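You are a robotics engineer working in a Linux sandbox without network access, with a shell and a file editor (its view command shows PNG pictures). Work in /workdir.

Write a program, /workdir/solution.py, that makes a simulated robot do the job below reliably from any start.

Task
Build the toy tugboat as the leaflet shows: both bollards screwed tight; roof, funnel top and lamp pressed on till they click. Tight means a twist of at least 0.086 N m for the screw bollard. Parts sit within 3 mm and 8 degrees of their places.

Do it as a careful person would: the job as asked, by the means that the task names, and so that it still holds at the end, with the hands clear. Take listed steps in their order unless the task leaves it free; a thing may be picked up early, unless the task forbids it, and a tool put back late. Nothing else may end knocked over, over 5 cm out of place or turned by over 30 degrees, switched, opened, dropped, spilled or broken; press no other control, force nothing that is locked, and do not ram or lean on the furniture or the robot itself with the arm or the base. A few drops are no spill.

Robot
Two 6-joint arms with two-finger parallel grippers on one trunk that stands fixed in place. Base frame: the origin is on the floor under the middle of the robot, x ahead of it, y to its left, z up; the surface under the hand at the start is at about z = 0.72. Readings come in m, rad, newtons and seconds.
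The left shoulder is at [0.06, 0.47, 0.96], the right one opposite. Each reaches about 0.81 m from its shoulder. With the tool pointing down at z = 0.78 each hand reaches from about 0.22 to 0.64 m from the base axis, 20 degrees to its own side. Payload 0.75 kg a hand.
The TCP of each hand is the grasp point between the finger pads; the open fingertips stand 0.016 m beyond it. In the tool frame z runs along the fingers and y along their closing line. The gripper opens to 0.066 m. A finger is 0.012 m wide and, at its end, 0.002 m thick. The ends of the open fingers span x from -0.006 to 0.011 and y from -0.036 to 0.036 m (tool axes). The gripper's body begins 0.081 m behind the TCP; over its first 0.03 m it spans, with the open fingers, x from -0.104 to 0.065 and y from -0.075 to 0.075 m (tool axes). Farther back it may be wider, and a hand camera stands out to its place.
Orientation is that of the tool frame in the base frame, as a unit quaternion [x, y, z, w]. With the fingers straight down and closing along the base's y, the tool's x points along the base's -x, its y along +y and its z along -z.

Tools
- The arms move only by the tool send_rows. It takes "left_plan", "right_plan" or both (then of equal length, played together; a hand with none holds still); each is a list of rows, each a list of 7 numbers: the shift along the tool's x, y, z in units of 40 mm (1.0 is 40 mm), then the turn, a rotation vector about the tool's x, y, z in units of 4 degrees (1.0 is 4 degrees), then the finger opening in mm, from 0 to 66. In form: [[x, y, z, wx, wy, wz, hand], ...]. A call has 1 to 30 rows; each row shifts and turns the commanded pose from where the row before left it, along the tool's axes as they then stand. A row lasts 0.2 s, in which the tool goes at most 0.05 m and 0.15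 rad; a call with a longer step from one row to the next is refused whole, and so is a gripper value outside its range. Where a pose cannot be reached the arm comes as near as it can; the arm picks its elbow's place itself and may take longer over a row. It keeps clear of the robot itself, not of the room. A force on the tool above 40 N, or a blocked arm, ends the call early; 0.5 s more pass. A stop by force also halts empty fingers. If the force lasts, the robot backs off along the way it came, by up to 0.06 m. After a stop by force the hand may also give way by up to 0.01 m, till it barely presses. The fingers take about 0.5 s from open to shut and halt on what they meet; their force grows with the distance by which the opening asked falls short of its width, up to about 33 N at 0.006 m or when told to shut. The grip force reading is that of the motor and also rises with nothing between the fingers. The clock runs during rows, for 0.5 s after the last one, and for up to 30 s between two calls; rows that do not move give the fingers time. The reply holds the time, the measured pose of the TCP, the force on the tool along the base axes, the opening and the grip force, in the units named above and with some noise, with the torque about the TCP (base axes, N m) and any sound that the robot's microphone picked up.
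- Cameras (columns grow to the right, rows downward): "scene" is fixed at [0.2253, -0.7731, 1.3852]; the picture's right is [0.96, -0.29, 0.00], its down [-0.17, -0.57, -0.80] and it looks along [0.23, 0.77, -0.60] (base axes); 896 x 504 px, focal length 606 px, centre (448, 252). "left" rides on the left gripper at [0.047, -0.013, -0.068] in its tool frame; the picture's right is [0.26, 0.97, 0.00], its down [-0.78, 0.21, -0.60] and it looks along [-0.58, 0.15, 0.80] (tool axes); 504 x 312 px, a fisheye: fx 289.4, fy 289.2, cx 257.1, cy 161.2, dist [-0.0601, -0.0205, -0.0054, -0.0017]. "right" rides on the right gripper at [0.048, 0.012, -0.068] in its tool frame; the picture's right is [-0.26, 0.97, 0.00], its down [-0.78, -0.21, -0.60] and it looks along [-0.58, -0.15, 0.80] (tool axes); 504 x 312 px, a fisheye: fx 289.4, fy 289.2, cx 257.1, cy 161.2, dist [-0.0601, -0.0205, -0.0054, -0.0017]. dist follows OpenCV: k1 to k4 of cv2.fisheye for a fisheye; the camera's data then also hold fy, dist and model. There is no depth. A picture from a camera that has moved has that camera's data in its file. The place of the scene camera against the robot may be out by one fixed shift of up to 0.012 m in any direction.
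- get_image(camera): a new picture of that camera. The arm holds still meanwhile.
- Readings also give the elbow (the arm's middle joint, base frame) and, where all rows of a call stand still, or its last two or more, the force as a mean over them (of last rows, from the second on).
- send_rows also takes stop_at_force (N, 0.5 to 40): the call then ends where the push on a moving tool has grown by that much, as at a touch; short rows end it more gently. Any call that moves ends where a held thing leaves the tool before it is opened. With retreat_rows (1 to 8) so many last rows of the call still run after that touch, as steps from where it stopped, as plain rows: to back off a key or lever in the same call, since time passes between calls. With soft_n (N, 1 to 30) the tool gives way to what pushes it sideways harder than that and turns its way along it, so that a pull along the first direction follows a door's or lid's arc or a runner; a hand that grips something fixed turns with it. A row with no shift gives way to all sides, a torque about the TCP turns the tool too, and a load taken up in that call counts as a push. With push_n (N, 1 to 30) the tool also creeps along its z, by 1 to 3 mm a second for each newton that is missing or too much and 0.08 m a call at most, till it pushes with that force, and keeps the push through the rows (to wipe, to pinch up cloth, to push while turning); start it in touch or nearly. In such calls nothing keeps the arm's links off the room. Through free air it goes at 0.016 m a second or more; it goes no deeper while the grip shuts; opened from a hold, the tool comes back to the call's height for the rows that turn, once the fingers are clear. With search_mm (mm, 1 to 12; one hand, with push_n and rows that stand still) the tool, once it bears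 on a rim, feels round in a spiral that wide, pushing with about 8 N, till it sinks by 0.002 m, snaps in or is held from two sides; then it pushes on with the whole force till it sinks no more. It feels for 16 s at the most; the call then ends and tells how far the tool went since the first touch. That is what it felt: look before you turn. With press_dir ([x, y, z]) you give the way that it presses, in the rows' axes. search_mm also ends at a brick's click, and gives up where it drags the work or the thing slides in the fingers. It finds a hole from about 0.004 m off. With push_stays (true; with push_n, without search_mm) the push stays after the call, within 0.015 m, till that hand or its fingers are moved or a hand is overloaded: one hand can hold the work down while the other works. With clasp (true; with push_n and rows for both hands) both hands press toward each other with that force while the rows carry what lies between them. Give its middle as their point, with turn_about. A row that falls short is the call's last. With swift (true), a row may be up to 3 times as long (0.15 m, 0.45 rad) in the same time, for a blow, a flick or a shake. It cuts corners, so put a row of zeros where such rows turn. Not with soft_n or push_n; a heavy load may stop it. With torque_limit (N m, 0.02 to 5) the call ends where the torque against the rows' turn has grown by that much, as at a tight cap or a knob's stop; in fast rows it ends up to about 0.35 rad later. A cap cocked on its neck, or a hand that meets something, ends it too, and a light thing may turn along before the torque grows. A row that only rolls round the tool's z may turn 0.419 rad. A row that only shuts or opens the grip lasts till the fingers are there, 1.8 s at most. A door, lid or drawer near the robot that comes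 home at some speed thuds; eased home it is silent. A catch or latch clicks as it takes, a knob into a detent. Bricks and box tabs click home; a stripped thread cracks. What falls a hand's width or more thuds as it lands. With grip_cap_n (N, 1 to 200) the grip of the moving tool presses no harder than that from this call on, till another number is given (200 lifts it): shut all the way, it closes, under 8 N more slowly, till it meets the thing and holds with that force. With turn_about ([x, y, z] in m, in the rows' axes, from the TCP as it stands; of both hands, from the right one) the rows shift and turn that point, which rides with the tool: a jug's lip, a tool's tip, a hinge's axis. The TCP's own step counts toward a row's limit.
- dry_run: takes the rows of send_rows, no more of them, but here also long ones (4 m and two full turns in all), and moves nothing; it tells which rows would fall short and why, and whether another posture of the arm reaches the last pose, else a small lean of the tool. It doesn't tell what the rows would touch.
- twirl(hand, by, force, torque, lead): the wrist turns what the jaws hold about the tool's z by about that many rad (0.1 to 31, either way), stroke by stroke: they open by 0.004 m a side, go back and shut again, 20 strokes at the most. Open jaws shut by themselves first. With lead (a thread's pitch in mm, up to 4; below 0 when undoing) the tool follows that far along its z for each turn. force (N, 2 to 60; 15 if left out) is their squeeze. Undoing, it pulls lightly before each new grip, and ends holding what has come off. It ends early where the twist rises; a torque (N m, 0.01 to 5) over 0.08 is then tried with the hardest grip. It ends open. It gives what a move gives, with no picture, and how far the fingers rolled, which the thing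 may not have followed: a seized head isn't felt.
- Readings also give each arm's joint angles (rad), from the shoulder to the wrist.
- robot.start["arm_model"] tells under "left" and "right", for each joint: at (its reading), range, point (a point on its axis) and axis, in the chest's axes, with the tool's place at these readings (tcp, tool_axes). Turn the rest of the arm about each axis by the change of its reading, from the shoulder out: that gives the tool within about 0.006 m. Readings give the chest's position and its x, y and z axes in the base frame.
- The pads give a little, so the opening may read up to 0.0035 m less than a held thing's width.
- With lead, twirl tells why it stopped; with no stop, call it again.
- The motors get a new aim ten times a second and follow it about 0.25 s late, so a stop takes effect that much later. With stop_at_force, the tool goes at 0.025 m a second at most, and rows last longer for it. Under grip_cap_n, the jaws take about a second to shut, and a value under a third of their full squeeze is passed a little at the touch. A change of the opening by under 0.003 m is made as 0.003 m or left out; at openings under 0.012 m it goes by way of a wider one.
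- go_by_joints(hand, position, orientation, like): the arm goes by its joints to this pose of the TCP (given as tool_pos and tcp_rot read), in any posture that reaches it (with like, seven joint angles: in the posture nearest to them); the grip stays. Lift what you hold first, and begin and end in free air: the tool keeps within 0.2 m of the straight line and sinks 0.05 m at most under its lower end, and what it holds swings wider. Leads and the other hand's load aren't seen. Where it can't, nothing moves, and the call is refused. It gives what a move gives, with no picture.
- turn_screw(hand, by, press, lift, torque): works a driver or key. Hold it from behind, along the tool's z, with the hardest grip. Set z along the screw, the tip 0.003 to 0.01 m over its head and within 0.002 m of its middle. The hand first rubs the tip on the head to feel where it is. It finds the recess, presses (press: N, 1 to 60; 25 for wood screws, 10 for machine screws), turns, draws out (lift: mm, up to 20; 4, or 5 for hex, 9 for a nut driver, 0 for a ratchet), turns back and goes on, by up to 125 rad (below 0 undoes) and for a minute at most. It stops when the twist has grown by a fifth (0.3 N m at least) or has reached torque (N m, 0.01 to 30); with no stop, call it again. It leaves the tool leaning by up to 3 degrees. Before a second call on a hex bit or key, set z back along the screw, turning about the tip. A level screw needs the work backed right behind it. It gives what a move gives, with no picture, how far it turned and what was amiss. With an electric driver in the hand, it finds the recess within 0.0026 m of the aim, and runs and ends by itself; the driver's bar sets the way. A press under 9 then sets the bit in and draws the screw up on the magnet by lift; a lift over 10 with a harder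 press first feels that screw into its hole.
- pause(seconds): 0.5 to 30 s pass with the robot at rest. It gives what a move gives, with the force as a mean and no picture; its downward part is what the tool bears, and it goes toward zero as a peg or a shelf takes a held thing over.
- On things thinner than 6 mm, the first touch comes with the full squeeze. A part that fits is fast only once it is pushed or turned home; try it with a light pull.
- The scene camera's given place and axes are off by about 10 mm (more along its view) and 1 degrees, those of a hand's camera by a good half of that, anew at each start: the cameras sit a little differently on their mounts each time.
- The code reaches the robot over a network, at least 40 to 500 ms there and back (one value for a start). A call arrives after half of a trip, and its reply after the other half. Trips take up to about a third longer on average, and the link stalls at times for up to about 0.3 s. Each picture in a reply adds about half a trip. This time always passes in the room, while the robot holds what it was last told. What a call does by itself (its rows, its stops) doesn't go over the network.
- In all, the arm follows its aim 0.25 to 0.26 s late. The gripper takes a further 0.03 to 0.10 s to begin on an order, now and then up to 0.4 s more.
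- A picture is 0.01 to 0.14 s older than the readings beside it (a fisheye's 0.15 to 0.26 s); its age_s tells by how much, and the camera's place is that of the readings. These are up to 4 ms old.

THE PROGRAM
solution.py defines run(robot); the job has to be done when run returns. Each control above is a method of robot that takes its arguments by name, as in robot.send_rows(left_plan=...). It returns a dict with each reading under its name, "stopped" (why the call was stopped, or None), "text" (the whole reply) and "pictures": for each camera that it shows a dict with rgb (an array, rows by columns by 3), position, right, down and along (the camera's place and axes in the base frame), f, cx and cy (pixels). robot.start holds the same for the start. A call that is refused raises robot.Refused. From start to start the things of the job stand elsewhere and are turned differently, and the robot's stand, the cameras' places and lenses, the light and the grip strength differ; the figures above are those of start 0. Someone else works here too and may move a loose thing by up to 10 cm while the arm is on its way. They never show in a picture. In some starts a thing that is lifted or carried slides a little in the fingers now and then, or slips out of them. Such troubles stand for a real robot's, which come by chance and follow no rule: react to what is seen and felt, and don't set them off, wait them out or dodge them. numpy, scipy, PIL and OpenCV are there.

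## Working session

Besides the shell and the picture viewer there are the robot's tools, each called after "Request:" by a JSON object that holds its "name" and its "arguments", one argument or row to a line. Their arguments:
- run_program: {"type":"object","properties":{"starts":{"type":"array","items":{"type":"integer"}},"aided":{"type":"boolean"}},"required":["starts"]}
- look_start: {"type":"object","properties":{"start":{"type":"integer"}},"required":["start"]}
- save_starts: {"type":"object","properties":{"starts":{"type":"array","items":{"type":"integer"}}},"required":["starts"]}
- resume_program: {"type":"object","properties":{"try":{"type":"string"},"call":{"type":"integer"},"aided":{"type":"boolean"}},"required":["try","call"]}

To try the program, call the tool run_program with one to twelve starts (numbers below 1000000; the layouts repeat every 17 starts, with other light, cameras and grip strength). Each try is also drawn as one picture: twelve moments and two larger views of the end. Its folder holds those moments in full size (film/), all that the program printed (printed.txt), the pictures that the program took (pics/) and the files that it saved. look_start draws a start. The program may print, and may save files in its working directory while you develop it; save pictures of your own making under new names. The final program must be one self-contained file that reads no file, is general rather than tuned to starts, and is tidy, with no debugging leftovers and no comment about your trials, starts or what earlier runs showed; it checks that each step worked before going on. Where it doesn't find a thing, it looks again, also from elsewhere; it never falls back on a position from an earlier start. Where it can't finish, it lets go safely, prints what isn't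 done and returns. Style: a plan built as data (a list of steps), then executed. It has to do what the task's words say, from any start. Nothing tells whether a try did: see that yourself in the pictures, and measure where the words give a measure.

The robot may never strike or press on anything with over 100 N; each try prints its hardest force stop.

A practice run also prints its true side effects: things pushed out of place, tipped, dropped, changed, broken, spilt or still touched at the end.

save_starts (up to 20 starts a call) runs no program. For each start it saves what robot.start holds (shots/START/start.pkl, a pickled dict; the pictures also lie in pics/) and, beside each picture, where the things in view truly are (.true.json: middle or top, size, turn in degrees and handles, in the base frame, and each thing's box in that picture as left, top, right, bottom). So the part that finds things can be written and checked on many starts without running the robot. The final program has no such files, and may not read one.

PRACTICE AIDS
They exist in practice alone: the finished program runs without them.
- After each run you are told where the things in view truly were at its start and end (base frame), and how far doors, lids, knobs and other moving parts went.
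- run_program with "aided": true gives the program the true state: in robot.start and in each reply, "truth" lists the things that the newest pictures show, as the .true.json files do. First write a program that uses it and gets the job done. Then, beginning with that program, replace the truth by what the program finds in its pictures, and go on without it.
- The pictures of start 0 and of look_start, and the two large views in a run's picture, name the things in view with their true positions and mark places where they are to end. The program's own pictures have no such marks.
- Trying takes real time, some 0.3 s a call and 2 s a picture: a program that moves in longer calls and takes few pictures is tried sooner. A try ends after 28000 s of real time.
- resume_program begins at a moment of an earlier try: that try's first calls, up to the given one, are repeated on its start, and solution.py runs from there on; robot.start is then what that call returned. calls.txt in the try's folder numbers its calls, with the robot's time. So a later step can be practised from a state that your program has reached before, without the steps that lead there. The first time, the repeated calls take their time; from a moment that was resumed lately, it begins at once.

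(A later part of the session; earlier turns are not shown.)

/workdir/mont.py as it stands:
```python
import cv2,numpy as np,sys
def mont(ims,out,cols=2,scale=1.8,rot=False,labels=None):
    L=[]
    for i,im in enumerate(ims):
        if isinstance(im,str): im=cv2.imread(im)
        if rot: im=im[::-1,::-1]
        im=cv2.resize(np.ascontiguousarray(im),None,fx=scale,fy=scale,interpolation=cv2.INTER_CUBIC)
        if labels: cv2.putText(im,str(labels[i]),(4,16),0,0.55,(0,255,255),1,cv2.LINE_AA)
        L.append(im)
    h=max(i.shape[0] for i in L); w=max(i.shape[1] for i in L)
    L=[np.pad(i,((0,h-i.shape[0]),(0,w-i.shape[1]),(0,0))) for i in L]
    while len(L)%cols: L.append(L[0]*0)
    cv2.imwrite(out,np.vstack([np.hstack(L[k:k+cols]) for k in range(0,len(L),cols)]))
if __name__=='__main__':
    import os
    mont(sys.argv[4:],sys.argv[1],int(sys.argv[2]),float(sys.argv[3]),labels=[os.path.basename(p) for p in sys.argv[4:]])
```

```bash
cd /workdir; grep -v "steer\|in hand\|opened\|found\|saved\|stroke" runs/043_start344/log.txt | cut -c1-220 | head -230
```

```text
  39   about? hull [1.14,0.64]
  39   about? deck [1.28,0.79]
  78   about? hull [1.19,0.70]
  78   about? deck [1.32,0.82]
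  78 time survey 110 real 164 cpu 25
  78 time clearing the way 110 real 167 cpu 26
  78 STEP deck
  78 deck left tilt -40.00 toll 2.47 
  81   about? deck [1.23,0.83]
  81   look 0.71 trim [0.3 0.2 -0.1 0.0 0.1 -0.0] part 1.23/711 [-0.0 -0.2 0.0 -0.0 -0.0 -0.0] None/boat/[0.1 0.2 -0.1] o0081
  85   gripped 46.00 46.20 1.09 1.27
  86   look 0.61 trim [0.4 0.2 -0.2 0.0 0.1 -0.0] host None/boat/[0.1 0.1 -0.1] o0086
  87   low route 10 [51.3 90.4 105.7 110.0 106.8]
  90   look 0.98 trim [-0.4 -0.2 -0.1 -0.0 -0.1 -0.0] host [0.0 0.0 0.0 0.0 0.0 0.0]/boat/[0.1 0.1 -0.1] o0090
  92   look 0.94 trim [-0.4 -0.4 -0.2 0.0 -0.0 -0.0] host [0.0 0.0 0.0 0.0 0.0 0.0]/boat/[0.1 0.1 -0.1] o0092
 103   put True 0.65 0.81
 107   sits? [129.7 128.5 129.7 85.8] 1.49 0.29 0.26 None/boat/[0.1 0.1 -0.1] o0107
 107 time deck 171 real 240 cpu 28
 107 STEP cabin
 107 cabin right tilt 40.00 toll 8.14 
 112   look 0.81 trim [-0.8 -0.1 0.0 0.4 -0.0 -0.0] part 1.16/365 [-0.1 0.3 -0.0 -0.0 0.0 -0.2] None/boat/[1.5 0.7 0.1] o0112
 118   gripped 10.90 11.50 0.25 0.62
 119   look 0.94 trim [-0.5 -0.4 0.0 0.5 -0.0 -0.1] host None/boat/[1.9 0.7 0.1] o0119
 120   low route 13 [97.1 109.2 138.7 152.3 152.3 152.3 153.7]
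 123     slid? 0.01 0.21
 123   look 0.91 trim [-0.6 -1.1 -0.2 0.2 -0.2 0.0] host [0.0 -0.1 0.0 -0.0 0.0 0.0]/boat/[2.0 1.1 -0.2] o0123
 125     slid? -0.00 0.13
 125   look 0.89 trim [-0.5 -1.1 -0.1 0.1 -0.2 -0.0] host [0.1 -0.1 -0.0 0.0 0.0 0.0]/boat/[1.9 1.3 -0.2] o0125
 134   put True 0.60 0.93
 138   sits? [118.1 104.3 119.1 75.6] 1.02 0.08 0.40 None/boat/[1.4 1.6 0.4] o0138
 138 time cabin 225 real 303 cpu 31
 138 STEP wheelhouse
 138 wheelhouse right tilt -40.00 toll 2.15 
 142   look 0.81 trim [0.2 0.2 -0.5 0.4 0.1 -0.0] part 1.38/381 [-0.1 0.0 0.0 0.0 0.0 -0.1] None/boat/[1.1 1.4 0.3] o0142
 148   gripped 41.00 42.00 0.33 0.63
 149   look 0.72 trim [0.1 0.2 -0.2 0.3 0.1 -0.0] host None/boat/[1.1 1.4 0.3] o0149
 150   low route 57 [57.8 57.8 57.8 58.7 61.4 68.6 77.6 86.4 93.9 98.0 102.6 105.6 109.2 114.5 115.8 115.8 119.8 127.8 129.5 131.4 132.4 132.4 133.9 140.0 144.2 144.8 142.1 142.1 142.1]
 154     slid? 0.36 5.94
 154   look 0.79 trim [0.1 0.2 0.3 0.4 -0.0 0.1] host [-0.5 -0.0 0.1 -0.0 0.0 0.0]/boat/[0.3 1.2 0.4] o0154
 156     slid? 0.00 0.04
 156   look 0.78 trim [0.2 0.1 0.3 0.4 0.0 0.2] host [-0.2 0.0 0.1 -0.0 0.1 -0.0]/boat/[0.2 1.0 0.4] o0156
 165   put True 0.85 1.24
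 169   sits? [124.4 127.9 125.5] 0.94 -0.25 0.76 None/boat/[0.5 1.4 0.5] o0169
 169 time wheelhouse 286 real 377 cpu 34
 169 STEP roof
 169 roof right tilt 50.00 toll 3.53 
 173   look 0.62 trim [-1.2 -0.4 0.2 0.3 0.1 -0.2] part 1.23/358 [1.1 -0.6 0.0 0.0 -0.0 0.2] None/boat/[0.5 1.2 0.3] o0173
 178   gripped 51.10 51.50 0.73 0.15
 179   look 0.71 trim [-0.8 -0.6 -0.1 0.3 0.1 -0.2] host None/boat/[1.0 1.9 0.4] o0179
 180   low route 15 [47.4 47.4 47.4 86.7 102.6 138.3 159.8 160.8]
 183   look 0.83 trim [-0.0 -0.3 -0.9 0.3 -0.1 -0.0] host [-0.1 0.3 -0.1 -0.0 0.4 0.4]/boat/[0.6 2.5 0.6] o0183
 185   look 0.89 trim [-0.1 -0.5 -1.0 0.3 -0.1 -0.0] host [-0.0 0.1 -0.1 -0.1 0.1 0.1]/boat/[0.6 2.6 0.7] o0185
 192   put True 2.38 1.12
 193   press 8 2.02 1.02 [2.9 1.1 8.2] {}
 194   press 13 2.01 0.94 [-2.6 -2.6 11.2] {}
 195   press 18 1.72 1.07 [-1.8 -2.5 13.9] {}
 196   press 24 1.61 0.95 [-0.5 -0.9 17.9] {}
 197   press 30 1.41 0.87 [2.5 0.8 22.3] {}
 198   press 37 0.61 0.79 [3.4 0.8 25.7] {'heard': 'snap'}
 202   sits? [126.8 126.3 125.8] 0.64 0.69 0.81 None/boat/[0.9 2.3 0.4] o0202
 202 time roof 343 real 464 cpu 36
 202 STEP mast
 202 mast right tilt 35.00 toll 1.53 
 205   look 0.81 trim [-0.6 -0.3 -1.2 0.3 0.0 -0.1] part 1.26/198 [0.0 0.2 0.0 0.0 0.0 0.0] None/boat/[0.2 1.7 0.4] o0205
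 212   gripped 12.50 14.00 0.42 1.48
 213   look 0.77 trim [-1.0 -0.2 -0.8 0.1 0.0 -0.1] host None/boat/[0.8 2.4 0.7] o0213
 214   low route 17 [63.4 63.4 68.7 68.9 92.3 137.0 181.8 190.7 193.2]
 217     slid? 0.01 1.09
 217   look 0.86 trim [-0.5 -1.5 -0.1 0.1 -0.1 0.1] host [-0.1 -0.2 -0.0 0.1 -0.4 0.1]/boat/[0.7 1.7 0.5] o0217
 219     slid? 0.09 0.76
 219   look 0.85 trim [-0.4 -1.5 -0.2 0.1 -0.1 0.1] host [-0.0 -0.1 -0.1 0.0 -0.2 0.1]/boat/[0.9 1.8 0.5] o0219
 229   put True -0.59 0.56
 233   sits? [78.3 73.7 79.4] 1.12 -0.73 2.31 None/boat/[1.4 0.8 0.2] o0233
 237   sits? [90.0 75.2 92.8] 0.36 0.34 1.30 None/boat/[1.2 0.4 0.1] o0237
 237 time mast 400 real 536 cpu 39
 237 STEP pennant
 237 pennant right tilt -40.00 toll 4.87 
 240   look 0.94 trim [0.8 -0.1 0.3 0.0 0.1 -0.1] part 0.06/184 [-1.7 -1.3 -0.0 0.0 -0.0 0.8] None/boat/[1.2 0.4 0.1] o0240
 240 !! setback pennant the pennant is not where it was
 241 STEP pennant
 253   seek [347.9 -243.0 743.0] [pennant] o0253 o0253 o0253
 253 pennant push right 0.75 [-3.7 -4.7 9.3] [39.4 -6.9 0.0] toll 0.25 at [-14.9 2.6 8.9]
 256   look 0.87 trim [-0.2 0.8 -0.7 0.1 0.1 -0.1] part 1.11/28 [0.1 0.0 -0.0 -0.0 0.2 0.0] None/boat/[0.9 0.9 0.3] o0256
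 266   pushed 0.41 0.44 [-1.9 -0.3 0.8]
 279   seek [436.3 -209.2 743.0] [pennant] o0279 o0279 o0279
 279 pennant push right 3.34 [-3.7 -4.7 9.3] [39.4 -6.9 0.0] toll 0.28 at [-14.9 2.6 9.2]
 282   look 0.95 trim [-0.7 0.2 -0.8 0.2 -0.2 0.0] part 1.04/149 [-0.7 -0.1 0.2 -0.2 1.2 -0.0] None/boat/[0.8 0.5 0.1] o0282
 296   pushed 0.58 3.50 [-6.4 1.5 9.6]
 309   seek [436.4 -210.0 743.0] [pennant] o0309 o0309 o0309
 309 pennant push right 4.86 [-3.5 4.4 9.9] [-6.9 39.4 0.0] toll 0.23 at [4.0 -22.9 8.9]
 312   look 0.87 trim [-0.3 0.3 -0.2 0.1 0.1 -0.0] part 1.08/182 [-0.7 -0.1 -0.8 0.1 -0.6 -0.0] None/boat/[1.1 0.3 0.0] o0312
 323   pushed -0.40 0.62 [-0.7 -1.6 0.9]
 336   seek [410.3 -167.2 743.0] [pennant] o0336 o0336 o0336
 336 pennant push right 6.94 [9.7 4.4 9.9] [-13.7 37.6 0.0] toll 0.23 at [8.1 -22.1 9.0]
 339   look 0.90 trim [-0.1 0.3 -0.6 0.1 -0.0 -0.1] part 1.05/189 [-0.4 -0.1 -0.2 0.1 -0.7 -0.0] None/boat/[1.0 -0.1 0.0] o0339
 351   pushed -0.67 1.67 [0.6 -0.1 0.5]
 364   seek [409.9 -159.8 743.0] [pennant] o0364 o0364 o0364
 364 pennant right tilt -0.00 toll 31.90 relay
 368   look 0.93 trim [-0.1 -0.2 -0.8 0.5 -0.2 -0.0] part 1.05/171 [-0.6 -0.1 -0.2 -0.1 0.3 0.0] None/boat/[0.9 -0.1 0.1] o0368
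 374   gripped 12.50 14.00 1.73 0.16
 375   look 0.84 trim [-0.2 -0.2 -0.9 0.5 -0.3 -0.0] host None/boat/[0.9 -0.1 0.1] o0375
 376 !! setback pennant the pennant cannot be placed as it is held
 385 STEP pennant
 397   seek [407.0 -165.7 743.0] [pennant] o0397 o0397 o0397
 397 pennant right tilt -0.00 toll 32.11 relay
 400   look 0.92 trim [0.1 -0.4 -1.0 0.5 -0.2 -0.1] part 1.10/166 [-0.4 -0.1 -0.3 -0.2 1.0 0.0] None/boat/[0.7 0.0 -0.1] o0400
 405   gripped 12.90 14.00 1.94 -0.22
 406   look 0.76 trim [-0.2 -0.3 -1.0 0.5 -0.3 -0.1] host None/boat/[0.7 0.0 -0.1] o0406
 407 !! setback pennant the pennant cannot be placed as it is held
 416 STEP pennant
 428   seek [402.5 -164.4 743.0] [pennant] o0428 o0428 o0428
 428 pennant right tilt -10.00 toll 79.19 relay
 431   look 0.91 trim [0.2 -0.2 -0.6 0.5 -0.2 -0.0] part 1.05/155 [-0.1 -0.0 -0.2 -0.1 0.7 0.0] None/boat/[0.6 0.3 0.0] o0431
 435 !! setback pennant the right arm was stopped: stopped in row 1 (right hand): the force on the tool passed its limit at 45 N (the readings are from after the stop); the commanded pose is now the measured one
 438 STEP pennant
 438 pennant push right 34.90 [-0.2 32.9 15.9] [34.6 -20.0 0.0] toll 6.30 at [-16.8 9.7 9.3]
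 442   look 0.82 trim [-1.2 -0.0 -0.1 0.3 0.0 -0.0] part 1.20/163 [3.3 0.6 2.5 -0.1 0.6 -0.0] None/boat/[0.9 0.4 0.0] o0442
 454   pushed -2.18 0.62 [-1.7 -2.2 0.8]
 466   seek [437.2 -180.0 743.0] [pennant] o0466 o0466 o0466
 466 pennant right tilt 20.00 toll 17.72 
 470   look 0.78 trim [-0.7 -0.4 -0.8 0.5 -0.1 -0.1] part 1.19/171 [-0.1 -0.0 -0.6 0.1 -0.6 0.0] None/boat/[1.0 0.1 0.2] o0470
 474   gripped 12.50 14.00 1.30 0.34
 475   look 0.50 trim [-0.8 -0.4 -0.9 0.6 -0.1 -0.1] host None/boat/[1.0 0.1 0.2] o0475
 476 !! setback pennant the pennant cannot be placed as it is held
 484 STEP pennant
 496   seek [417.2 -163.7 743.0] [pennant] o0496 o0496 o0496
 496 pennant right tilt 20.00 toll 17.46 
 499   look 0.72 trim [-0.4 -0.5 -1.0 0.5 -0.1 -0.1] part 1.14/176 [-0.2 -0.0 0.1 -0.1 0.4 0.0] None/boat/[0.9 0.2 0.2] o0499
 503   gripped 12.50 14.00 5.12 2.34
 504   look 0.45 trim [-0.3 -0.3 -1.5 0.5 -0.1 -0.1] host None/boat/[0.9 0.2 0.2] o0504
 505   low route 59 [54.8 56.7 59.3 61.6 61.7 61.8 61.9 62.0 62.3 62.6 62.6 62.6 63.4 75.0 86.6 93.0 102.5 110.2 122.3 134.7 147.3 160.1 173.3 186.7 200.4 214.4 225.6 226.5 227.5 228.9]
 510     slid? -0.03 8.02
 510   look 0.64 trim [0.3 0.1 0.5 0.2 0.1 0.2] host [-0.2 0.0 0.0 0.0 0.0 0.0]/boat/[0.3 -0.3 -0.0] o0510
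 512     slid? 0.01 0.93
 512   look 0.62 trim [0.2 0.1 0.5 0.2 0.0 0.2] host [-0.0 -0.0 0.0 -0.1 0.1 -0.0]/boat/[0.3 -0.1 -0.1] o0512
 525     slid? 0.05 1.99
 525   look 0.71 trim [0.2 -0.2 0.6 0.2 0.1 0.1] host [0.2 0.1 0.0 -0.0 0.0 -0.0]/boat/[0.6 0.4 0.1] o0525
 527   put True -2.99 0.66
 531   sits? [13.2 19.9 6.6 16.0] 15.95 -0.10 80.72 None/boat/[1.1 0.3 -0.0] o0531
 535   sits? [17.5 23.4 17.1 21.4] 23.19 -0.83 142.95 None/boat/[1.5 0.6 0.3] o0535
 535 !! setback pennant the pennant does not sit in its place
 536 STEP pennant
 539   sits? [16.2 21.9 13.5 17.9] 20.27 -0.43 108.79 None/boat/[1.6 0.8 0.3] o0539
 542   sits? [21.4 24.6 13.8 22.9] 20.51 0.33 109.49 None/boat/[2.2 0.5 0.2] o0542
 551   seek [550.5 -14.0 743.0] [pennant] o0551 o0551 o0551
 560   seek [546.3 -9.6 743.0] [pennant] o0560 o0560 o0560
 571   seek [427.8 121.0 738.0] [pennant] o0571 o0571 o0571
 580   seek [627.8 121.0 738.0] [pennant] o0580 o0580 o0580
 591   seek [427.8 -59.0 738.0] [pennant] o0591 o0591 o0591
 600   seek [627.8 -59.0 738.0] [pennant] o0600 o0600 o0600
 600   doubtful pennant 0.56 [473.0 88.0 803.5] 115.28
 611   seek [473.0 88.0 803.5] [pennant] o0611 o0611 o0611
 620   seek [427.8 311.0 738.0] [pennant] o0620 o0620 o0620
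 629   seek [627.8 311.0 738.0] [pennant] o0629 o0629 o0629
 640   seek [427.8 -249.0 738.0] [pennant] o0640 o0640 o0640
 649   seek [627.8 -249.0 738.0] [pennant] o0649 o0649 o0649
 649 !! setback pennant no pennant is to be seen
 649 !!!! FAILED pennant pennant keeps going wrong
 650 time pennant 1243 real 1550 cpu 248
 650 STEP lamp
 650 lamp right tilt -30.00 toll 2.97 
 653   look 1.00 trim [-0.2 0.1 -0.9 0.2 -0.1 0.2] part 1.29/80 [-0.0 2.0 -0.4 -1.8 -0.0 0.0] None/boat/[0.3 0.6 0.3] o0653
 657   gripped 13.70 14.40 0.53 0.70
 658   look 1.00 trim [-0.1 0.0 -0.4 0.2 -0.0 0.1] host None/boat/[0.2 0.8 0.3] o0658
 659   low route 31 [45.1 45.1 45.1 45.6 62.0 80.1 93.7 111.5 129.2 146.8 164.2 181.6 198.8 215.9 230.9 235.6]
 663     slid? 0.07 2.18
 663   look 1.00 trim [-0.2 0.3 -0.6 0.3 0.1 -0.1] host [0.2 -0.0 -0.0 0.0 0.0 0.0]/boat/[1.1 0.6 0.3] o0663
 665     slid? 0.08 2.03
 665   look 0.00 trim [-0.2 0.1 -0.7 0.3 0.0 -0.1] host [-0.0 -0.0 -0.0 0.0 -0.0 0.0]/boat/[1.0 0.6 0.3] o0665
 665   SCAN right tilt 59.89 hold [-0.2 -0.2 0.7]
 673   TRIAL 0 [0.2 1.4 12.5] [-0.7 1.1 6.0]
 681   TRIAL -1.50 [-2.0 -0.0 17.3] [-2.2 -0.4 8.2]
 686   TRIAL 1.50 [1.1 0.3 13.6] [1.0 1.1 7.9]
 694   TRIAL -3 [-3.0 -0.6 8.6] [-3.4 -0.6 8.6]
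 703   TRIAL 3 [2.9 -0.4 16.5] [2.4 -0.5 7.9]
 711   TRIAL -4.50 [-4.9 -0.2 9.3] [-4.9 -0.5 8.9]
 719   TRIAL -0.75 [-0.6 0.4 17.1] [0.6 2.0 1.8]
 728   TRIAL 0.75 [0.7 0.1 20.6] [0.3 -0.2 7.7]
 736   TRIAL -2.25 [-2.4 -0.1 19.8] [-2.6 0.6 8.3]
 744   TRIAL 2.25 [2.4 -0.2 19.0] [1.9 0.3 7.7]
 750   TRIAL -3.75 [-3.8 -0.4 10.1] [-4.4 0.0 8.5]
 753     slid? 0.05 1.94
 753   look 0.00 trim [-0.3 -0.2 -0.7 0.4 0.0 -0.1] host [-0.1 0.0 -0.0 -0.0 -0.1 0.0]/boat/[0.3 0.7 0.3] o0753
 753   SCANNED [-0.2 -1.1 -0.1]
 754   low route 3 [241.4 235.8]
 757     slid? 0.04 0.70
 757   look 1.00 trim [0.6 -0.1 -0.1 0.3 0.1 -0.2] host [0.0 0.0 0.1 -0.0 0.1 0.0]/boat/[0.7 0.8 0.3] o0757
 759     slid? 0.02 0.39
 759   look 0.00 trim [0.4 -0.1 -0.2 0.3 0.0 -0.2] host [0.1 -0.0 -0.1 0.1 0.1 0.0]/boat/[1.3 0.6 0.3] o0759
 765   put False 7.67 1.52
 768     slid? -0.00 0.73
 768   look 0.00 trim [0.3 -0.2 -0.3 0.3 0.1 -0.1] host [-0.0 -0.1 -0.1 0.0 0.1 -0.0]/boat/[1.3 0.2 0.2] o0768
 776   put False 8.07 1.21
 779     slid? 0.01 0.39
 779   look 0.32 trim [0.5 -0.1 -0.1 0.3 0.1 -0.2] host [0.1 -0.0 0.1 -0.1 -0.1 0.0]/boat/[1.7 0.4 0.3] o0779
 788   put False 6.55 1.22
 791     slid? 0.02 1.27
 791   look 0.00 trim [0.4 -0.2 -0.1 0.4 0.0 -0.2] host [-0.1 -0.1 -0.0 -0.0 0.1 -0.0]/boat/[1.6 0.1 0.2] o0791
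 800   put False 7.39 0.74
 803     slid? 0.01 0.28
 803   look 0.00 trim [0.9 0.0 0.2 0.3 0.0 -0.3] host [0.0 0.1 0.2 -0.1 -0.0 -0.0]/boat/[1.6 0.7 0.3] o0803
 811   put False 6.42 1.78
 814     slid? -0.01 1.16
 814   look 0.00 trim [0.9 0.0 0.3 0.3 0.1 -0.3] host [0.0 -0.0 -0.0 0.0 0.1 -0.0]/boat/[1.9 0.6 0.3] o0814
 822   put False 6.33 0.61
 825     slid? -0.03 0.26
 825   look 0.00 trim [1.1 -0.0 0.4 0.3 0.0 -0.3] host [-0.0 0.0 0.1 -0.0 0.0 0.0]/boat/[1.7 0.7 0.3] o0825
 832   put False 5.61 0.64
 835     slid? 0.01 0.59
 835   look 0.00 trim [1.1 -0.2 0.3 0.4 0.1 -0.3] host [-0.0 -0.0 -0.0 0.0 -0.0 0.0]/boat/[1.6 0.7 0.3] o0835
 844   put False 6.81 0.65
 847     slid? 0.00 0.45
 847   look 0.00 trim [0.8 -0.2 0.2 0.4 0.1 -0.3] host [0.0 -0.0 -0.1 0.1 0.1 0.0]/boat/[1.9 0.4 0.3] o0847
 856   put False 6.29 0.98
 859     slid? 0.03 0.40
 859   look 0.00 trim [0.6 -0.0 0.1 0.4 0.0 -0.3] host [0.1 -0.0 -0.1 0.0 0.1 0.0]/boat/[2.3 0.2 0.2] o0859
 866   put True 0.55 0.45
 867   press 8 -0.20 1.13 [-0.8 -0.3 9.7] {'stops so far': '1, the hardest at 45 N'}
 868   press 13 -1.07 1.51 [-1.7 -1.1 14.7] {'stops so far': '1, the hardest at 45 N'}
 869   press 18 -1.17 1.80 [-1.9 -1.4 17.3] {'stops so far': '1, the hardest at 45 N'}
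 870   press 24 -1.45 1.95 [0.6 2.4 20.4] {'stops so far': '1, the hardest at 45 N'}
 871   press 30 -16.69 2.15 [0.9 2.0 20.3] {'heard': 'snap', 'stops so far': '1, the hardest at 45 N'}
 875   sits? [116.1 56.3 33.2] 1.68 -0.79 1.14 None/boat/[2.1 0.0 0.2] o0875
 875 time lamp 1599 real 2165 cpu 253
 889 inspect o0889 o0889 o0889 o0889
 889    deck 1.31 1361 [1.1 0.4 0.2]
 889    cabin 1.15 1490 [0.1 0.0 0.4]
 889    wheelhouse 1.26 463 [0.6 0.0 1.2]
 889    roof 0.95 774 [0.9 0.3 0.5]
 889    mast 1.05 133 [0.7 -0.0 0.7]
```

```bash
cd /workdir; ls runs/043_start344 | head -20; ls runs/043_start344/o0240* runs/043_start344/o0253* ; python3 mont.py v/a.png 3 1.0 runs/043_start344/o0240*.jpg runs/043_start344/o0256*.jpg runs/043_start344/o0282*.jpg runs/043_start344/o0312*.jpg runs/043_start344/o0368*.jpg runs/043_start344/o0375*.jpg runs/043_start344/o0431*.jpg runs/043_start344/o0475*.jpg runs/043_start344/o0504*.jpg runs/043_start344/o0510*.jpg runs/043_start344/o0525*.jpg runs/043_start344/o0531*.jpg
```

```text
base
calls.txt
film
film.png
log.txt
o0081.jpg
o0081.pkl
o0086.jpg
o0086.pkl
o0090.jpg
o0090.pkl
o0092.jpg
o0092.pkl
o0107.jpg
o0107.pkl
o0112.jpg
o0112.pkl
o0119.jpg
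o0119.pkl
o0123.jpg
runs/043_start344/o0240.jpg
runs/043_start344/o0240.pkl
runs/043_start344/o0253.jpg
runs/043_start344/o0253.pkl
```

```bash
cd /workdir; cat src/plan.py src/steps.py src/job.py
```

```text
from bench import *
# ---------------------------------------------------------------- choosing grips

FINGER_TOLL = np.array([np.inf, 14, 6, 2, 0.7, 0.2, 0])
PALM_TOLL = np.array([np.inf, np.inf, 30, 10, 4, 1, 0])
RELAY_TOLL, CRAMPED, SWING_STEP = 7.0, 10.0, 0.13
STROKES = ((40 * MM, 7 * MM, 0.0), (40 * MM, 5 * MM, 1.5), (22 * MM, 3.3 * MM, 5.0))
FINGER_END = np.concatenate([np.linspace(*FINGERS[1].vertices[edge], 100) for edge in FINGERS[1].edges[FINGERS[1].sharp]])
FINGER_END = FINGER_END[np.unique(np.round(FINGER_END / (0.5 * MM)), axis=0, return_index=True)[1]]
FINGER_END = FINGER_END[FINGER_END[:, 2] > 0]
PUSH_TURNS = Rotation.from_euler("ZYZ", np.random.default_rng(0).uniform((-1.2, 2.0, -np.pi), (1.2, np.pi, np.pi), (90000, 3))).as_matrix()
PICK_GAP, RELEASE_GAP, PICK_RISE = 4 * MM, 2 * MM, 30 * MM


def strain(arm, tools):
    """The toll for holding the tool in some poses; it grows near the ends of the joints' travel and near poses that failed."""
    joints = arm.joints_at(tools)
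    near = np.stack([(joints[..., 1] - 1.12) / 0.11, (0.75 - joints[..., 2]) / 0.39, (0.7 - joints[..., 4]) / 0.44,
                     (joints[..., 4] - 1.7) / 0.4, (np.abs(joints[..., 3]) - 1.3) / 1.1, (np.abs(joints[..., 5]) - 2.2) / 0.75], -1)
    toll = 4 * (np.maximum(near, 0) ** 2).sum(-1) + 3 * (1 + tools[..., 2, 2]) + 0.05 * joints[..., 5] ** 2
    for pose in arm.shunned:
        close = np.linalg.norm(tools[..., :2, 3] - pose[:2, 3], axis=-1) < 0.02
        toll += 4 * close * np.exp(-((tools[..., :3, :3] - pose[:3, :3]) ** 2).sum((-1, -2)) / 0.2)
    return np.where(((joints > JOINT_LOW) & (joints < JOINT_HIGH)).all(-1), toll, np.inf)


class Grips:
    """Ways to hold a part: poses of the tool in the part's frame, each with a width and a toll."""

    def __init__(self, kind, given=None):
        given = given or [(tool, pinch.width, pinch.toll) for pinch in kind.pinches for tool in pinch.tools]
        self.kind, self.twins = kind, np.array(kind.twins)
        self.tools, self.widths, self.tolls = map(np.array, zip(*given))

    def possible(self, pose):
        """The pairs of a twin and a grip in which the hand comes from above and keeps clear of the part itself."""
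        part = Part(self.kind, frame(rot=pose[:3, :3]))
        tools = part.pose @ self.twins[:, None] @ self.tools
        roll = np.abs(tools[..., 2, 1])
        twin, grip = np.nonzero((tools[..., 2, 2] < -0.2) & (roll < (0.36 if self.kind.repeats == ROUND else 0.75)))
        alone = Ground([part], floor=-1, corner=(-0.17, -0.17), size=(340, 340))
        toll = self.tolls[grip] + 25 * np.maximum(roll[twin, grip] - 0.13, 0)
        for width in np.unique(self.widths[grip]):
            some = self.widths[grip] == width
            poses = tools[twin[some], grip[some]]
            gap, grazing = (2 * PICK_GAP, 30) if np.abs(poses[:, 2, 1]).min() > 0.25 else (PICK_GAP, np.inf)
            palm = np.concatenate([PALM_POINTS, PALM_POINTS * (1, -1, 1), paired(KNUCKLE_POINTS, width + 2 * gap)])
            toll[some] += PALM_TOLL[alone.room(poses, palm)] + np.where(alone.room(poses, paired(FINGER_POINTS, width + 2 * gap)), 0, grazing)
        keep = np.isfinite(toll)
        return twin[keep], grip[keep], toll[keep]


class Station:
    """A part's pose, with the least toll and the best twin for each arm and grip there."""

    def __init__(self, arms, grips, pose, rise=PICK_RISE, gap=PICK_GAP, possible=None):
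        self.arms, self.grips, self.pose, self.gap = arms, grips, pose, gap
        self.twin, self.grip, toll = possible or grips.possible(pose)
        self.tools = pose @ grips.twins[self.twin] @ grips.tools[self.grip]
        self.tolls = np.array([toll + (strain(arm, self.tools) + strain(arm, lifted(self.tools, rise))) / 2 for arm in arms])

    def among(self, ground):
        """Add the toll for coming near other things."""
        for arm, tolls in zip(self.arms, self.tolls):
            for width in np.unique(self.grips.widths):
                some, opening = np.isfinite(tolls) & (self.grips.widths[self.grip] == width), width + 2 * self.gap
                tolls[some] += FINGER_TOLL[ground.room(self.tools[some], paired(FINGER_POINTS, opening))]
                some &= np.isfinite(tolls)
                tolls[some] += PALM_TOLL[ground.room(self.tools[some], palm_points(arm, opening))]
        return self

    @property
    def least(self):
        least = np.full((len(self.arms), len(self.grips.tools)), np.inf)
        for row, tolls in zip(least, self.tolls):
            np.minimum.at(row, self.grip, tolls)
        return least

    def best_twin(self, arm, grip):
        return self.grips.twins[self.twin[np.where(self.grip == grip, self.tolls[arm], np.inf).argmin()]]


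class Move:
    """One carry of a part: by which arm, in which grip, and to which spot on the board if not to its seat."""

    def __init__(self, part, start, end, relay=None, extra=0.0):
        tolls = start.least + end.least
        arm, grip = np.unravel_index(tolls.argmin(), tolls.shape)
        self.part, self.relay, self.toll = part, relay, tolls.min() + extra
        if np.isfinite(self.toll):
            self.arm, self.width = start.arms[arm], start.grips.widths[grip]
            self.tool = start.best_twin(arm, grip) @ start.grips.tools[grip]


def free_spots(bench, ground, kind, rest):
    """Poses in which a part, lying as in `rest`, can be put down on the board with room around it."""
    on_end = abs(rest[2, 2]) > 0.9
    yaws = np.radians(np.arange(0, 360 / kind.repeats if on_end else 360, 30))
    rest = frame(rot=rest[:3, :3])
    rest = shifted(rest, -UP * carry(rest, kind.shape.vertices)[:, 2].min())
    places = [frame((x, y, 0), rot_z(yaw)) for x in np.arange(-0.28, 0.281, 0.035) for y in np.arange(-0.15, 0.151, 0.03) for yaw in yaws]
    places = np.array(places) @ rest
    corners = np.array(list(np.ndindex(2, 2, 2))) * (kind.shape.high - kind.shape.low) + kind.shape.low
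    placed = corners @ places[:, :3, :3].transpose(0, 2, 1) + places[:, None, :3, 3]
    poses = bench.board.pose @ places[(np.abs(placed[..., :2]) < BOARD.shape.high[:2] - 8 * MM).all((1, 2))]
    for spot in bench.blocked:
        poses = poses[np.linalg.norm(poses[:, :2, 3] - spot[:2], axis=1) > 0.03]
    return poses[ground.room(lifted(poses, 0.014), kind.shape.skin(7 * MM)) == AMPLE]


def best_spot(bench, ground, grips, arms, rests, toll_of, limit=np.inf):
    """The spot on the board for which `toll_of` its station is least."""
    stations = []
    for rest in rests:
        possible = grips.possible(rest)
        stations += [Station(arms, grips, pose, possible=possible) for pose in free_spots(bench, ground, grips.kind, rest)]
    bounds, best = [toll_of(station) for station in stations], (limit, None)
    for index in np.argsort(bounds)[:60]:
        if bounds[index] < best[0] - 0.5:
            best = min(best, (toll_of(stations[index].among(ground)), stations[index]), key=lambda pair: pair[0])
    return best[1]


def pick_toll(bench, part, ground):
    return Station(bench.arms, Grips(part.kind), part.pose).among(ground).least.min()


def plan_move(bench, part, seat, rise, coming=()):
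    """The best next move of a part toward its seat: straight there, or to a spot where it can be gripped anew.

    With parts that are `coming` before it, the move is to a spot that they leave within reach."""
    grips, ground, arms = Grips(part.kind), bench.ground(part), bench.arms
    later = bench.ground(part, coming=coming) if coming else ground
    start, end = Station(arms, grips, part.pose).among(ground), Station(arms, grips, seat, rise, RELEASE_GAP).among(later)
    move, first, last = Move(part, start, end, extra=np.inf if coming else 0.0), start.least, end.least
    limit = move.toll - RELAY_TOLL
    if limit > first.min() + last.min() + 1:
        rests = [rest for rest in part.kind.rests if rest[2, 2] > 0.9 or abs(rest[2, 2]) < 0.1 and not part.upright]
        for onward in (lambda least: (least + last).min(), lambda least: 50 + np.minimum(least.min(1), 9).sum()):
            spot = best_spot(bench, later, grips, arms, rests, lambda spot: (spot.least + first).min() + onward(spot.least), limit)
            if spot is not None:
                return Move(part, start, spot, spot.pose, RELAY_TOLL + onward(spot.least))
    return move


def plan_turn(bench, part, seat):
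    """A grip in which a part can be turned on the spot toward a seat's heading, and by what share of the way."""
    grips, ground = Grips(part.kind), bench.ground(part)
    start, angle, choices = Station(bench.arms, grips, part.pose).among(ground), wrap(heading(seat) - heading(part.pose)), []
    for share in (1, 0.6, 0.3):
        end = Station(bench.arms, grips, spun(part.pose, angle * share, part.pose[:3, 3])).among(ground)
        choices.append((Move(part, start, end, extra=10 / share + 4 * abs(angle) * share), share))
    move, share = min(choices, key=lambda choice: choice[0].toll)
    if not np.isfinite(move.toll):
        raise Setback(f"the {part.kind.name} cannot be turned")
    return move, share


def push_ends(bench, part, coming):
    """The shifts along the board that take a part to where it is easier to grip, with their tolls, the best first."""
    ground, later, grips = bench.ground(part), bench.ground(part, coming=coming), Grips(part.kind)
    skin, ends = part.shape.skin(4 * MM), []
    poses = [spun(part.pose, turn, part.middle) for turn in ((0,) if part.kind.repeats == ROUND and part.upright else (-0.25, 0.25))]
    possible = [grips.possible(pose) for pose in poses]

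    def toll_at(shift, ground):
        return max(Station(bench.arms, grips, shifted(pose, shift), possible=ways).among(ground).least.min()
                   for pose, ways in zip(poses, possible))

    def on_board(shift):
        return (np.abs(carry(inverse(bench.board.pose), part.middle + shift)) < BOARD.shape.high - 0.01)[:2].all()

    limit = toll_at(np.zeros(3), later) - 3
    for way in (rot_z(angle)[:, 0] for angle in np.radians(range(0, 360, 10))):
        before = np.inf
        for length in np.arange(0.02, 0.17, 0.015):
            room = ground.room(np.array([shifted(part.pose, way * gone + UP * 3 * MM) for gone in np.arange(0, length, 0.005)]), skin)
            if room.min() < min(room[0], 3) or on_board(0) and not on_board(way * length):
                break
            toll = toll_at(way * length, later)
            if coming and toll > RELAY_TOLL:
                toll = min(toll, toll_at(way * length, ground) + RELAY_TOLL)
            if toll < limit:
                ends.append((max(toll, min(before, toll + 10)) + 40 * length, way * length))
            if max(toll, before) < 3:
                break
            before = toll
    return sorted(ends, key=lambda end: end[0])[:8]


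def stirs(bench, part):
    """Short shifts that only serve to make a part lie otherwise, with tolls that favour open ground within easy reach."""
    shifts = np.array([rot_z(angle) @ (0.035, 0, 0) for angle in np.radians(range(0, 360, 30))])
    depths = bench.ground(part).depth(np.array([shifted(part.pose, shift) for shift in shifts]), part.shape.skin(4 * MM))
    beyond = np.min([np.abs(np.hypot(*(part.middle + shifts - arm.base[:3, 3]).T[:2]) - 0.48) for arm in bench.arms], 0)
    return sorted(zip(300 * depths + 100 * beyond, shifts), key=lambda end: end[0])


class Stroke:
    """The best way for a fingertip to push a part a little way along the board, or to draw it by its hollow.

    The tip goes `depth` below the part's top. A finger that leans over the part would ride up on it."""

    def __init__(self, arms, ground, part, shift, depth, limit):
        self.shift, self.depth, self.toll, self.arm = shift, depth, limit, None
        self.ground, self.alone = ground, Ground([part], floor=-1, corner=part.middle[:2] - 0.17, size=(340, 340))
        way, middle = unit(shift), np.append(part.middle[:2], part.top - depth)
        rear = middle + way * (((carry(part.pose, part.shape.vertices) - middle) @ way).min() - 2.5 * MM)
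        for arm, side in ((arm, side) for side in (0, -0.55, 0.55, -1, 1) for arm in arms):
            opening, turns = abs(side) * WIDE_OPEN, rot_z(arm.bearing(middle)) @ PUSH_TURNS
            ends = paired(FINGER_END, opening)
            ends = ends[ends[:, 1] * side >= 0]
            turns = turns[arm.reaches(frames(middle - turns @ ends.mean(0), turns))][:3000]
            rise, ahead = turns[:, 2] @ ends.T, way @ turns @ ends.T
            lowest = rise.min(1)
            rise -= lowest[:, None]
            below, level, above = (np.where(rise < depth + more * MM, ahead, -1) for more in (-1.5, 0, 1.5))
            overhang = 10 * np.maximum((above.max(1) - below.max(1)) / (3 * MM) - 0.3, 0) ** 2
            self.weigh(arm, opening, turns, ends[level.argmax(1)], rear - np.outer(lowest, UP), overhang, 0.0)
            if part.upright and part.kind.hollow and depth < 4 * MM:
                tips = (rise < depth) @ ends / (rise < depth).sum(1, keepdims=True)
                spare = part.kind.hollow - 2 * MM - (np.linalg.norm(ends - tips[:, None], axis=2) * (rise < depth)).max(1)
                spots = middle + np.outer(spare / 2, way) - np.outer(lowest, UP)
                self.weigh(arm, opening, turns, tips, spots, np.where(spare > 0, overhang + 1, np.inf), depth + MM)

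    def weigh(self, arm, opening, turns, tips, spots, extra, dip):
        """Try turns of the tool, each with a tip over a spot and the tool's origin at the height of that spot."""
        tools = frames(spots - (turns @ tips[..., None])[..., 0] * (1, 1, 0), turns)
        tolls, fingers = np.zeros(len(tools)), paired(FINGER_POINTS, opening)
        for poses in (tools, tools + frame(self.shift) - np.eye(4)):
            toll = np.maximum(strain(arm, poses), strain(arm, lifted(poses, PICK_RISE))) + extra + (opening > 0)
            for table, points in ((FINGER_TOLL, fingers), (PALM_TOLL, palm_points(arm, opening))):
                some = np.maximum(toll, tolls) < self.toll
                toll[some] += table[self.ground.room(poses[some], points)]
            tolls = np.maximum(tolls, toll)
        some = np.flatnonzero(tolls < self.toll)
        some = some[self.alone.room(lifted(tools[some], dip), fingers) > 0]
        if len(some):
            best = some[tolls[some].argmin()]
            self.toll, self.arm, self.opening, self.tool, self.tip = tolls[best], arm, opening, tools[best], tips[best]
            self.extra = extra[best], dip  #DEV


def plan_push(bench, part, ends):
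    """The first of the strokes that take a part to the best of some ends, or None."""
    ground, best = bench.ground(part), (np.inf, None)
    for first, depth, extra in STROKES:
        for end_toll, shift in ends:
            length, strokes = np.linalg.norm(shift), []
            stops = np.array([0, *np.linspace(min(first, length), length, int(max(length - first, 0) / STROKES[0][0] + 1.9))]) / length
            for start, stop in zip(stops, stops[1:]):
                there = Part(part.kind, shifted(part.pose, shift * start))
                strokes.append(Stroke(bench.arms, ground, there, shift * (stop - start), depth, best[0] - end_toll - extra - 0.5))
                if strokes[-1].arm is None:
                    break
            else:
                best = end_toll + extra + max(stroke.toll for stroke in strokes), strokes[0]
    return best[1]


def plan_swing(arms, ground, centre, opening):
    """The longest clockwise swing of a hand round an upright line: the arm, and its poses at steps of SWING_STEP."""
    swings = []
    for arm, tilt in ((arm, tilt) for arm in arms for tilt in np.radians(range(-20, 56, 5))):
        yaws = arm.bearing(centre) + np.arange(np.pi, -np.pi, -SWING_STEP)
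        poses = np.array([frame(centre, tool_turn(yaw, tilt)) @ frame(-PAD) for yaw in yaws])
        tolls = np.maximum(strain(arm, poses), strain(arm, lifted(poses, PICK_RISE)))
        free = np.flatnonzero(tolls < 6)
        free = free[(ground.room(poses[free], paired(FINGER_POINTS, opening)) > 3) & (ground.room(poses[free], palm_points(arm, opening)) > 4)]
        for good in (free[tolls[free] < limit] for limit in (1.5, 2.5, 4, 6)):
            for run in np.split(good, np.flatnonzero(np.diff(good) > 1) + 1):
                spare = max(len(run) - int(np.pi / SWING_STEP), 0) // 2
                run = run[spare:len(run) - spare]
                if len(run) > 6:
                    swings.append((len(run) * (1 - 1.2 * abs(tilt)) - 3 * tolls[run].max(), arm, poses[run]))
    if not swings:
        raise Setback("no hand can swing round the bollard")
    return max(swings, key=lambda swing: swing[0])[1:]
from plan import *
# ---------------------------------------------------------------- the plan

class Step:
    """A part to be fitted: on which part and where, how deep it goes in, and which of its points have to meet."""

    def __init__(self, name, kind, host, at, depth, fasten=None, marks=((0, 0, 0),), yaw=0.0, rests=0.0, wobbly=False):
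        self.name, self.kind, self.host, self.fasten, self.rests, self.wobbly = name, kind, host, fasten, rests * MM, wobbly
        self.offset, self.depth, self.marks = frame(np.array(at) * MM, rot_z(yaw)), depth * MM, np.array(marks) * MM


def corners(length, width):
    return level(oblong(length, width), 0)


STEPS = [
    Step("aft ballast weight", WEIGHT, "hull", (POCKETS[0], 0, FLOOR), 4.4, marks=corners(14, 14)),
    Step("fore ballast weight", WEIGHT, "hull", (POCKETS[1], 0, FLOOR), 4.4, marks=corners(14, 14)),
    Step("deck", DECK_PLATE, "hull", (-0.75, 0, RIM + 0.3), 20.2, marks=[(x, 0, 0) for x in HOLES]),
    Step("aft bollard", BOLLARD, "hull", (STUDS[0], 0, 49.7), 14.2, "screw", rests=7.2),
    Step("fore bollard", BOLLARD, "hull", (STUDS[1], 0, 49.7), 14.2, "screw", rests=7.2),
    Step("port barrel", BARREL, "deck", (*CUP, DECK), 6.4),
    Step("starboard barrel", BARREL, "deck", (CUP[0], -CUP[1], DECK), 6.4),
    Step("port life ring", LIFE_RING, "deck", (*PEG, DECK), 11.1),
    Step("starboard life ring", LIFE_RING, "deck", (PEG[0], -PEG[1], DECK), 11.1),
    Step("cabin", CABIN_BOX, "deck", (0.15, 0, DECK), 12.6, marks=corners(45, 23)),
    Step("lower red funnel ring", RED_RING, "cabin", (POST, 0, 36.3), 50.5),
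    Step("white funnel ring", WHITE_RING, "cabin", (POST, 0, 50.3), 36.5),
    Step("upper red funnel ring", RED_RING, "cabin", (POST, 0, 64.3), 22.5),
    Step("funnel top", FUNNEL_TOP, "cabin", (POST, 0, 78.5), 8.3, "press", rests=1.5),
    Step("wheelhouse", WHEELHOUSE, "cabin", (26.95, 0, 36.3), 6.2, marks=corners(16, 19)),
    Step("roof", ROOF_PLATE, "wheelhouse", (0, 0, 31.6), 3.8, "press", corners(18, 21), rests=1.4),
    Step("mast", MAST, "roof", (0, 0, 11.1), 11.2),
    Step("pennant", PENNANT, "mast", (0, 0, 26), 40.7, yaw=np.pi),
    Step("lamp", LAMP, "mast", (0, 0, 58.2), 8.5, "press", rests=1.7, wobbly=True),
    Step("paddle wheel", WHEEL, "hull", FORK, 27.0, marks=[(0, y, 0) for y in (-27, 27)]),
]
from work import *
# ---------------------------------------------------------------- the job

TRIES = 7


class Job:
    """Works through the plan, and keeps count of the parts that are fitted."""

    def __init__(self, robot):
        self.link = Link(robot)
        self.bench = Bench(self.link)
        self.hand, self.fitted, self.caught, self.astray = Hand(self.bench), {}, set(), []

    @property
    def undone(self):
        return [step for step in STEPS if self.fitted.get(step.name) not in self.bench.parts]

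    def seat(self, step):
        return self.fitted[step.host].pose @ step.offset

    def persist(self, name, action, *arguments):
        """Do something, and after a setback get clear and take it up anew."""
        for count in range(TRIES):
            try:
                if count:
                    self.hand.recover()
                return action(*arguments)
            except Setback as trouble:
                note('!! setback', name, str(trouble))  #DEV
                print(f"{name}: {trouble}")
        raise Setback(f"{name} keeps going wrong")

    def survey(self):
        self.bench.survey()
        self.fitted["hull"] = self.bench.hull

    def shift(self, part, move, coming=()):
        """Make a planned move, but push a part that is too hemmed in for it; tells whether the part is now in the hand."""
        bench, hand, stroke = self.bench, self.hand, None
        if pick_toll(bench, part, bench.ground(part)) > CRAMPED:
            stroke = plan_push(bench, part, push_ends(bench, part, coming))
        if not (stroke or coming or np.isfinite(move.toll)) and bench.haunts(part):
            stroke = plan_push(bench, part, stirs(bench, part))
        if stroke:
            note(part.kind.name, 'push', stroke.arm.side, np.degrees(np.pi - lean(stroke.tool)), stroke.tip / MM, stroke.shift / MM, 'toll', stroke.toll, 'at', (carry(stroke.tool, stroke.tip) - part.middle) / MM)  #DEV
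            hand.push(part, stroke)
        elif np.isfinite(move.toll):
            note(part.kind.name, move.arm.side, 'tilt', np.degrees(np.arctan2(-(part.pose @ move.tool)[2, 0], -(part.pose @ move.tool)[2, 2])), 'toll', move.toll, 'relay' * (move.relay is not None))  #DEV
            hand.take(move)
            if move.relay is not None:
                hand.set_down(move.relay)
        elif not coming:
            bench.lose(part)
            bench.ghosts.append(part)
            raise Setback(f"there is no way to grip the {part.kind.name}")
        return hand.part is part

    def clear_the_way(self):
        """Move the parts that would be hard to reach by the time they are needed."""
        bench, built = self.bench, {"hull": self.bench.hull}
        for index, step in enumerate(STEPS):
            seat, coming = built[step.host].pose @ step.offset, list(built.values())
            used = [part for part in bench.parts if not part.fitted and all(part.kind is not later.kind for later in STEPS[index:])]
            for _ in range(9):
                bench.seek()
                tolls = {part: pick_toll(bench, part, bench.ground(part, *used, coming=coming)) for part in bench.loose(step.kind)}
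                for part in [part for part, toll in tolls.items() if toll > 6][:2]:
                    if tolls[part] > min(pick_toll(bench, part, bench.ground(part)) + 4, CRAMPED):
                        self.shift(part, plan_move(bench, part, seat, step.depth + HOVER + 4 * MM, coming), coming)
                        break
                else:
                    break
            built[step.name] = Part(step.kind, seat)

    def fetch(self, step):
        """Get a part for a step into the hand, in a grip that suits its seat."""
        bench = self.bench
        for _ in range(8):
            bench.seek(everywhere=not bench.loose(step.kind))
            moves = [plan_move(bench, part, self.seat(step), step.depth + HOVER + 4 * MM) for part in bench.loose(step.kind)]
            if not moves:
                raise Setback(f"no {step.kind.name} is to be seen")
            move = min(moves, key=lambda move: move.toll)
            if self.shift(move.part, move):
                return move.part
        raise Setback(f"the {step.kind.name} cannot be gripped the right way")

    def sits(self, part, step, fastened=False):
        """Look whether a part is in its seat, and turn it back if it has only swivelled.

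        One that has yet to be screwed down may be on its way there."""
        above = step.rests * (step.fasten == "screw" and not fastened)
        for turns_left in range(4, -1, -1):
            if self.hand.sits(part, lambda: self.seat(step), above or min(step.depth, 5 * MM), above):
                return True
            seat = self.seat(step)
            in_seat = part in self.bench.parts and np.linalg.norm((part.pose - seat)[:3, 3]) < 3 * MM
            if not (turns_left and part.kind.swivels and in_seat and part.misfit(seat)[2] > 0.06):
                return False
            self.hand.turn_back(part, seat)

    def in_place(self, step):
        """The part that an earlier attempt has left in the seat or let fall into it, if there is one.

        One that has clicked or caught its thread is not pulled at again, as the boat would come with it."""
        bench, seat = self.bench, self.seat(step)
        if step.kind in bench.missing and any(np.linalg.norm((lead - seat[:3, 3])[:2]) < 0.04 for lead in bench.leads):
            bench.add(Part(step.kind, seat))
        for part in bench.loose(step.kind):
            if min(part.misfit(seat)[0], np.hypot(*(part.pose - seat)[:2, 3])) < 4 * MM:
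                self.hand.face(part)
                if self.sits(part, step) and step.fasten != "press" or step in self.caught and part in bench.parts:
                    return part
        self.caught.discard(step)

    def carry_out(self, step):
        note('STEP', step.name)  #DEV
        hand, part = self.hand, self.in_place(step)
        if not part:
            part = self.fetch(step)
            went_in = hand.put(step, lambda: self.seat(step), self.fitted[step.host])
            if step.fasten == "press" and went_in:
                self.caught.add(step)
            hand.let_go()
            if not self.sits(part, step):
                raise Setback(f"the {step.kind.name} does not sit in its place")
            if step.fasten == "press" and not went_in:
                raise Setback(f"the {step.kind.name} did not click")
        if step.fasten == "screw":
            self.caught.add(step)
            hand.screw(part, self.seat(step))
            if not self.sits(part, step, True):
                raise Setback("the bollard is not right down")
        part.pose, part.fitted, self.fitted[step.name] = self.seat(step), True, part

    def inspect(self):
        """Look the boat over from both sides; a part that has left its place counts as lost."""
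        bench, hand, shots = self.bench, self.hand, []
        for hand.arm in bench.arms:
            ground, eyes = bench.ground(), []
            for _ in range(2):
                joints = viewpoint(hand.arm, ground, bench.hull.pose[:3, 3] + (0, 0.02, 0.09), 0.25, eyes, 0.8)
                if joints is not None:
                    bench.travel(hand.arm, joints, ground)
                    shots.append(hand.look())
                    eyes.append(shots[-1].camera[:3, 3])
        note('inspect', *shots)  #DEV
        self.astray = []
        for step in STEPS:
            part = self.fitted[step.name]
            seat = part.pose
            worth, count = merit(shots, bench.parts, part, SEATED)
            note('  ', step.name, worth, count, np.array(part.misfit(seat)) / (MM, MM, np.pi / 180))  #DEV
            if count > 40 and (worth < LIKELY or (np.array(part.misfit(seat)) > (3 * MM, 3 * MM, 0.09)).any()):
                hand.face(part)
                if not self.sits(part, step, True):
                    self.astray.append(step)
            part.pose = self.seat(step)

    def build(self):
        self.persist("survey", self.survey)
        self.persist("clearing the way", self.clear_the_way)
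        for _ in range(2):
            for step in self.undone:
                self.persist(step.name, self.carry_out, step)
            self.persist("inspection", self.inspect)
            if not self.undone:
                break

    def wind_up(self):
        self.hand.recover()
        for arm in self.bench.arms:
            self.bench.park(arm)


def run(robot):
    job = Job(robot)
    for action in (job.build, lambda: job.persist("winding up", job.wind_up)):
        try:
            action()
        except Setback as trouble:
            print(f"Giving up: {trouble}.")
    faults = [step.name for step in STEPS if step in job.undone + job.astray]
    print(f"Not done: {', '.join(faults)}." if faults else "The tugboat is built.")
```

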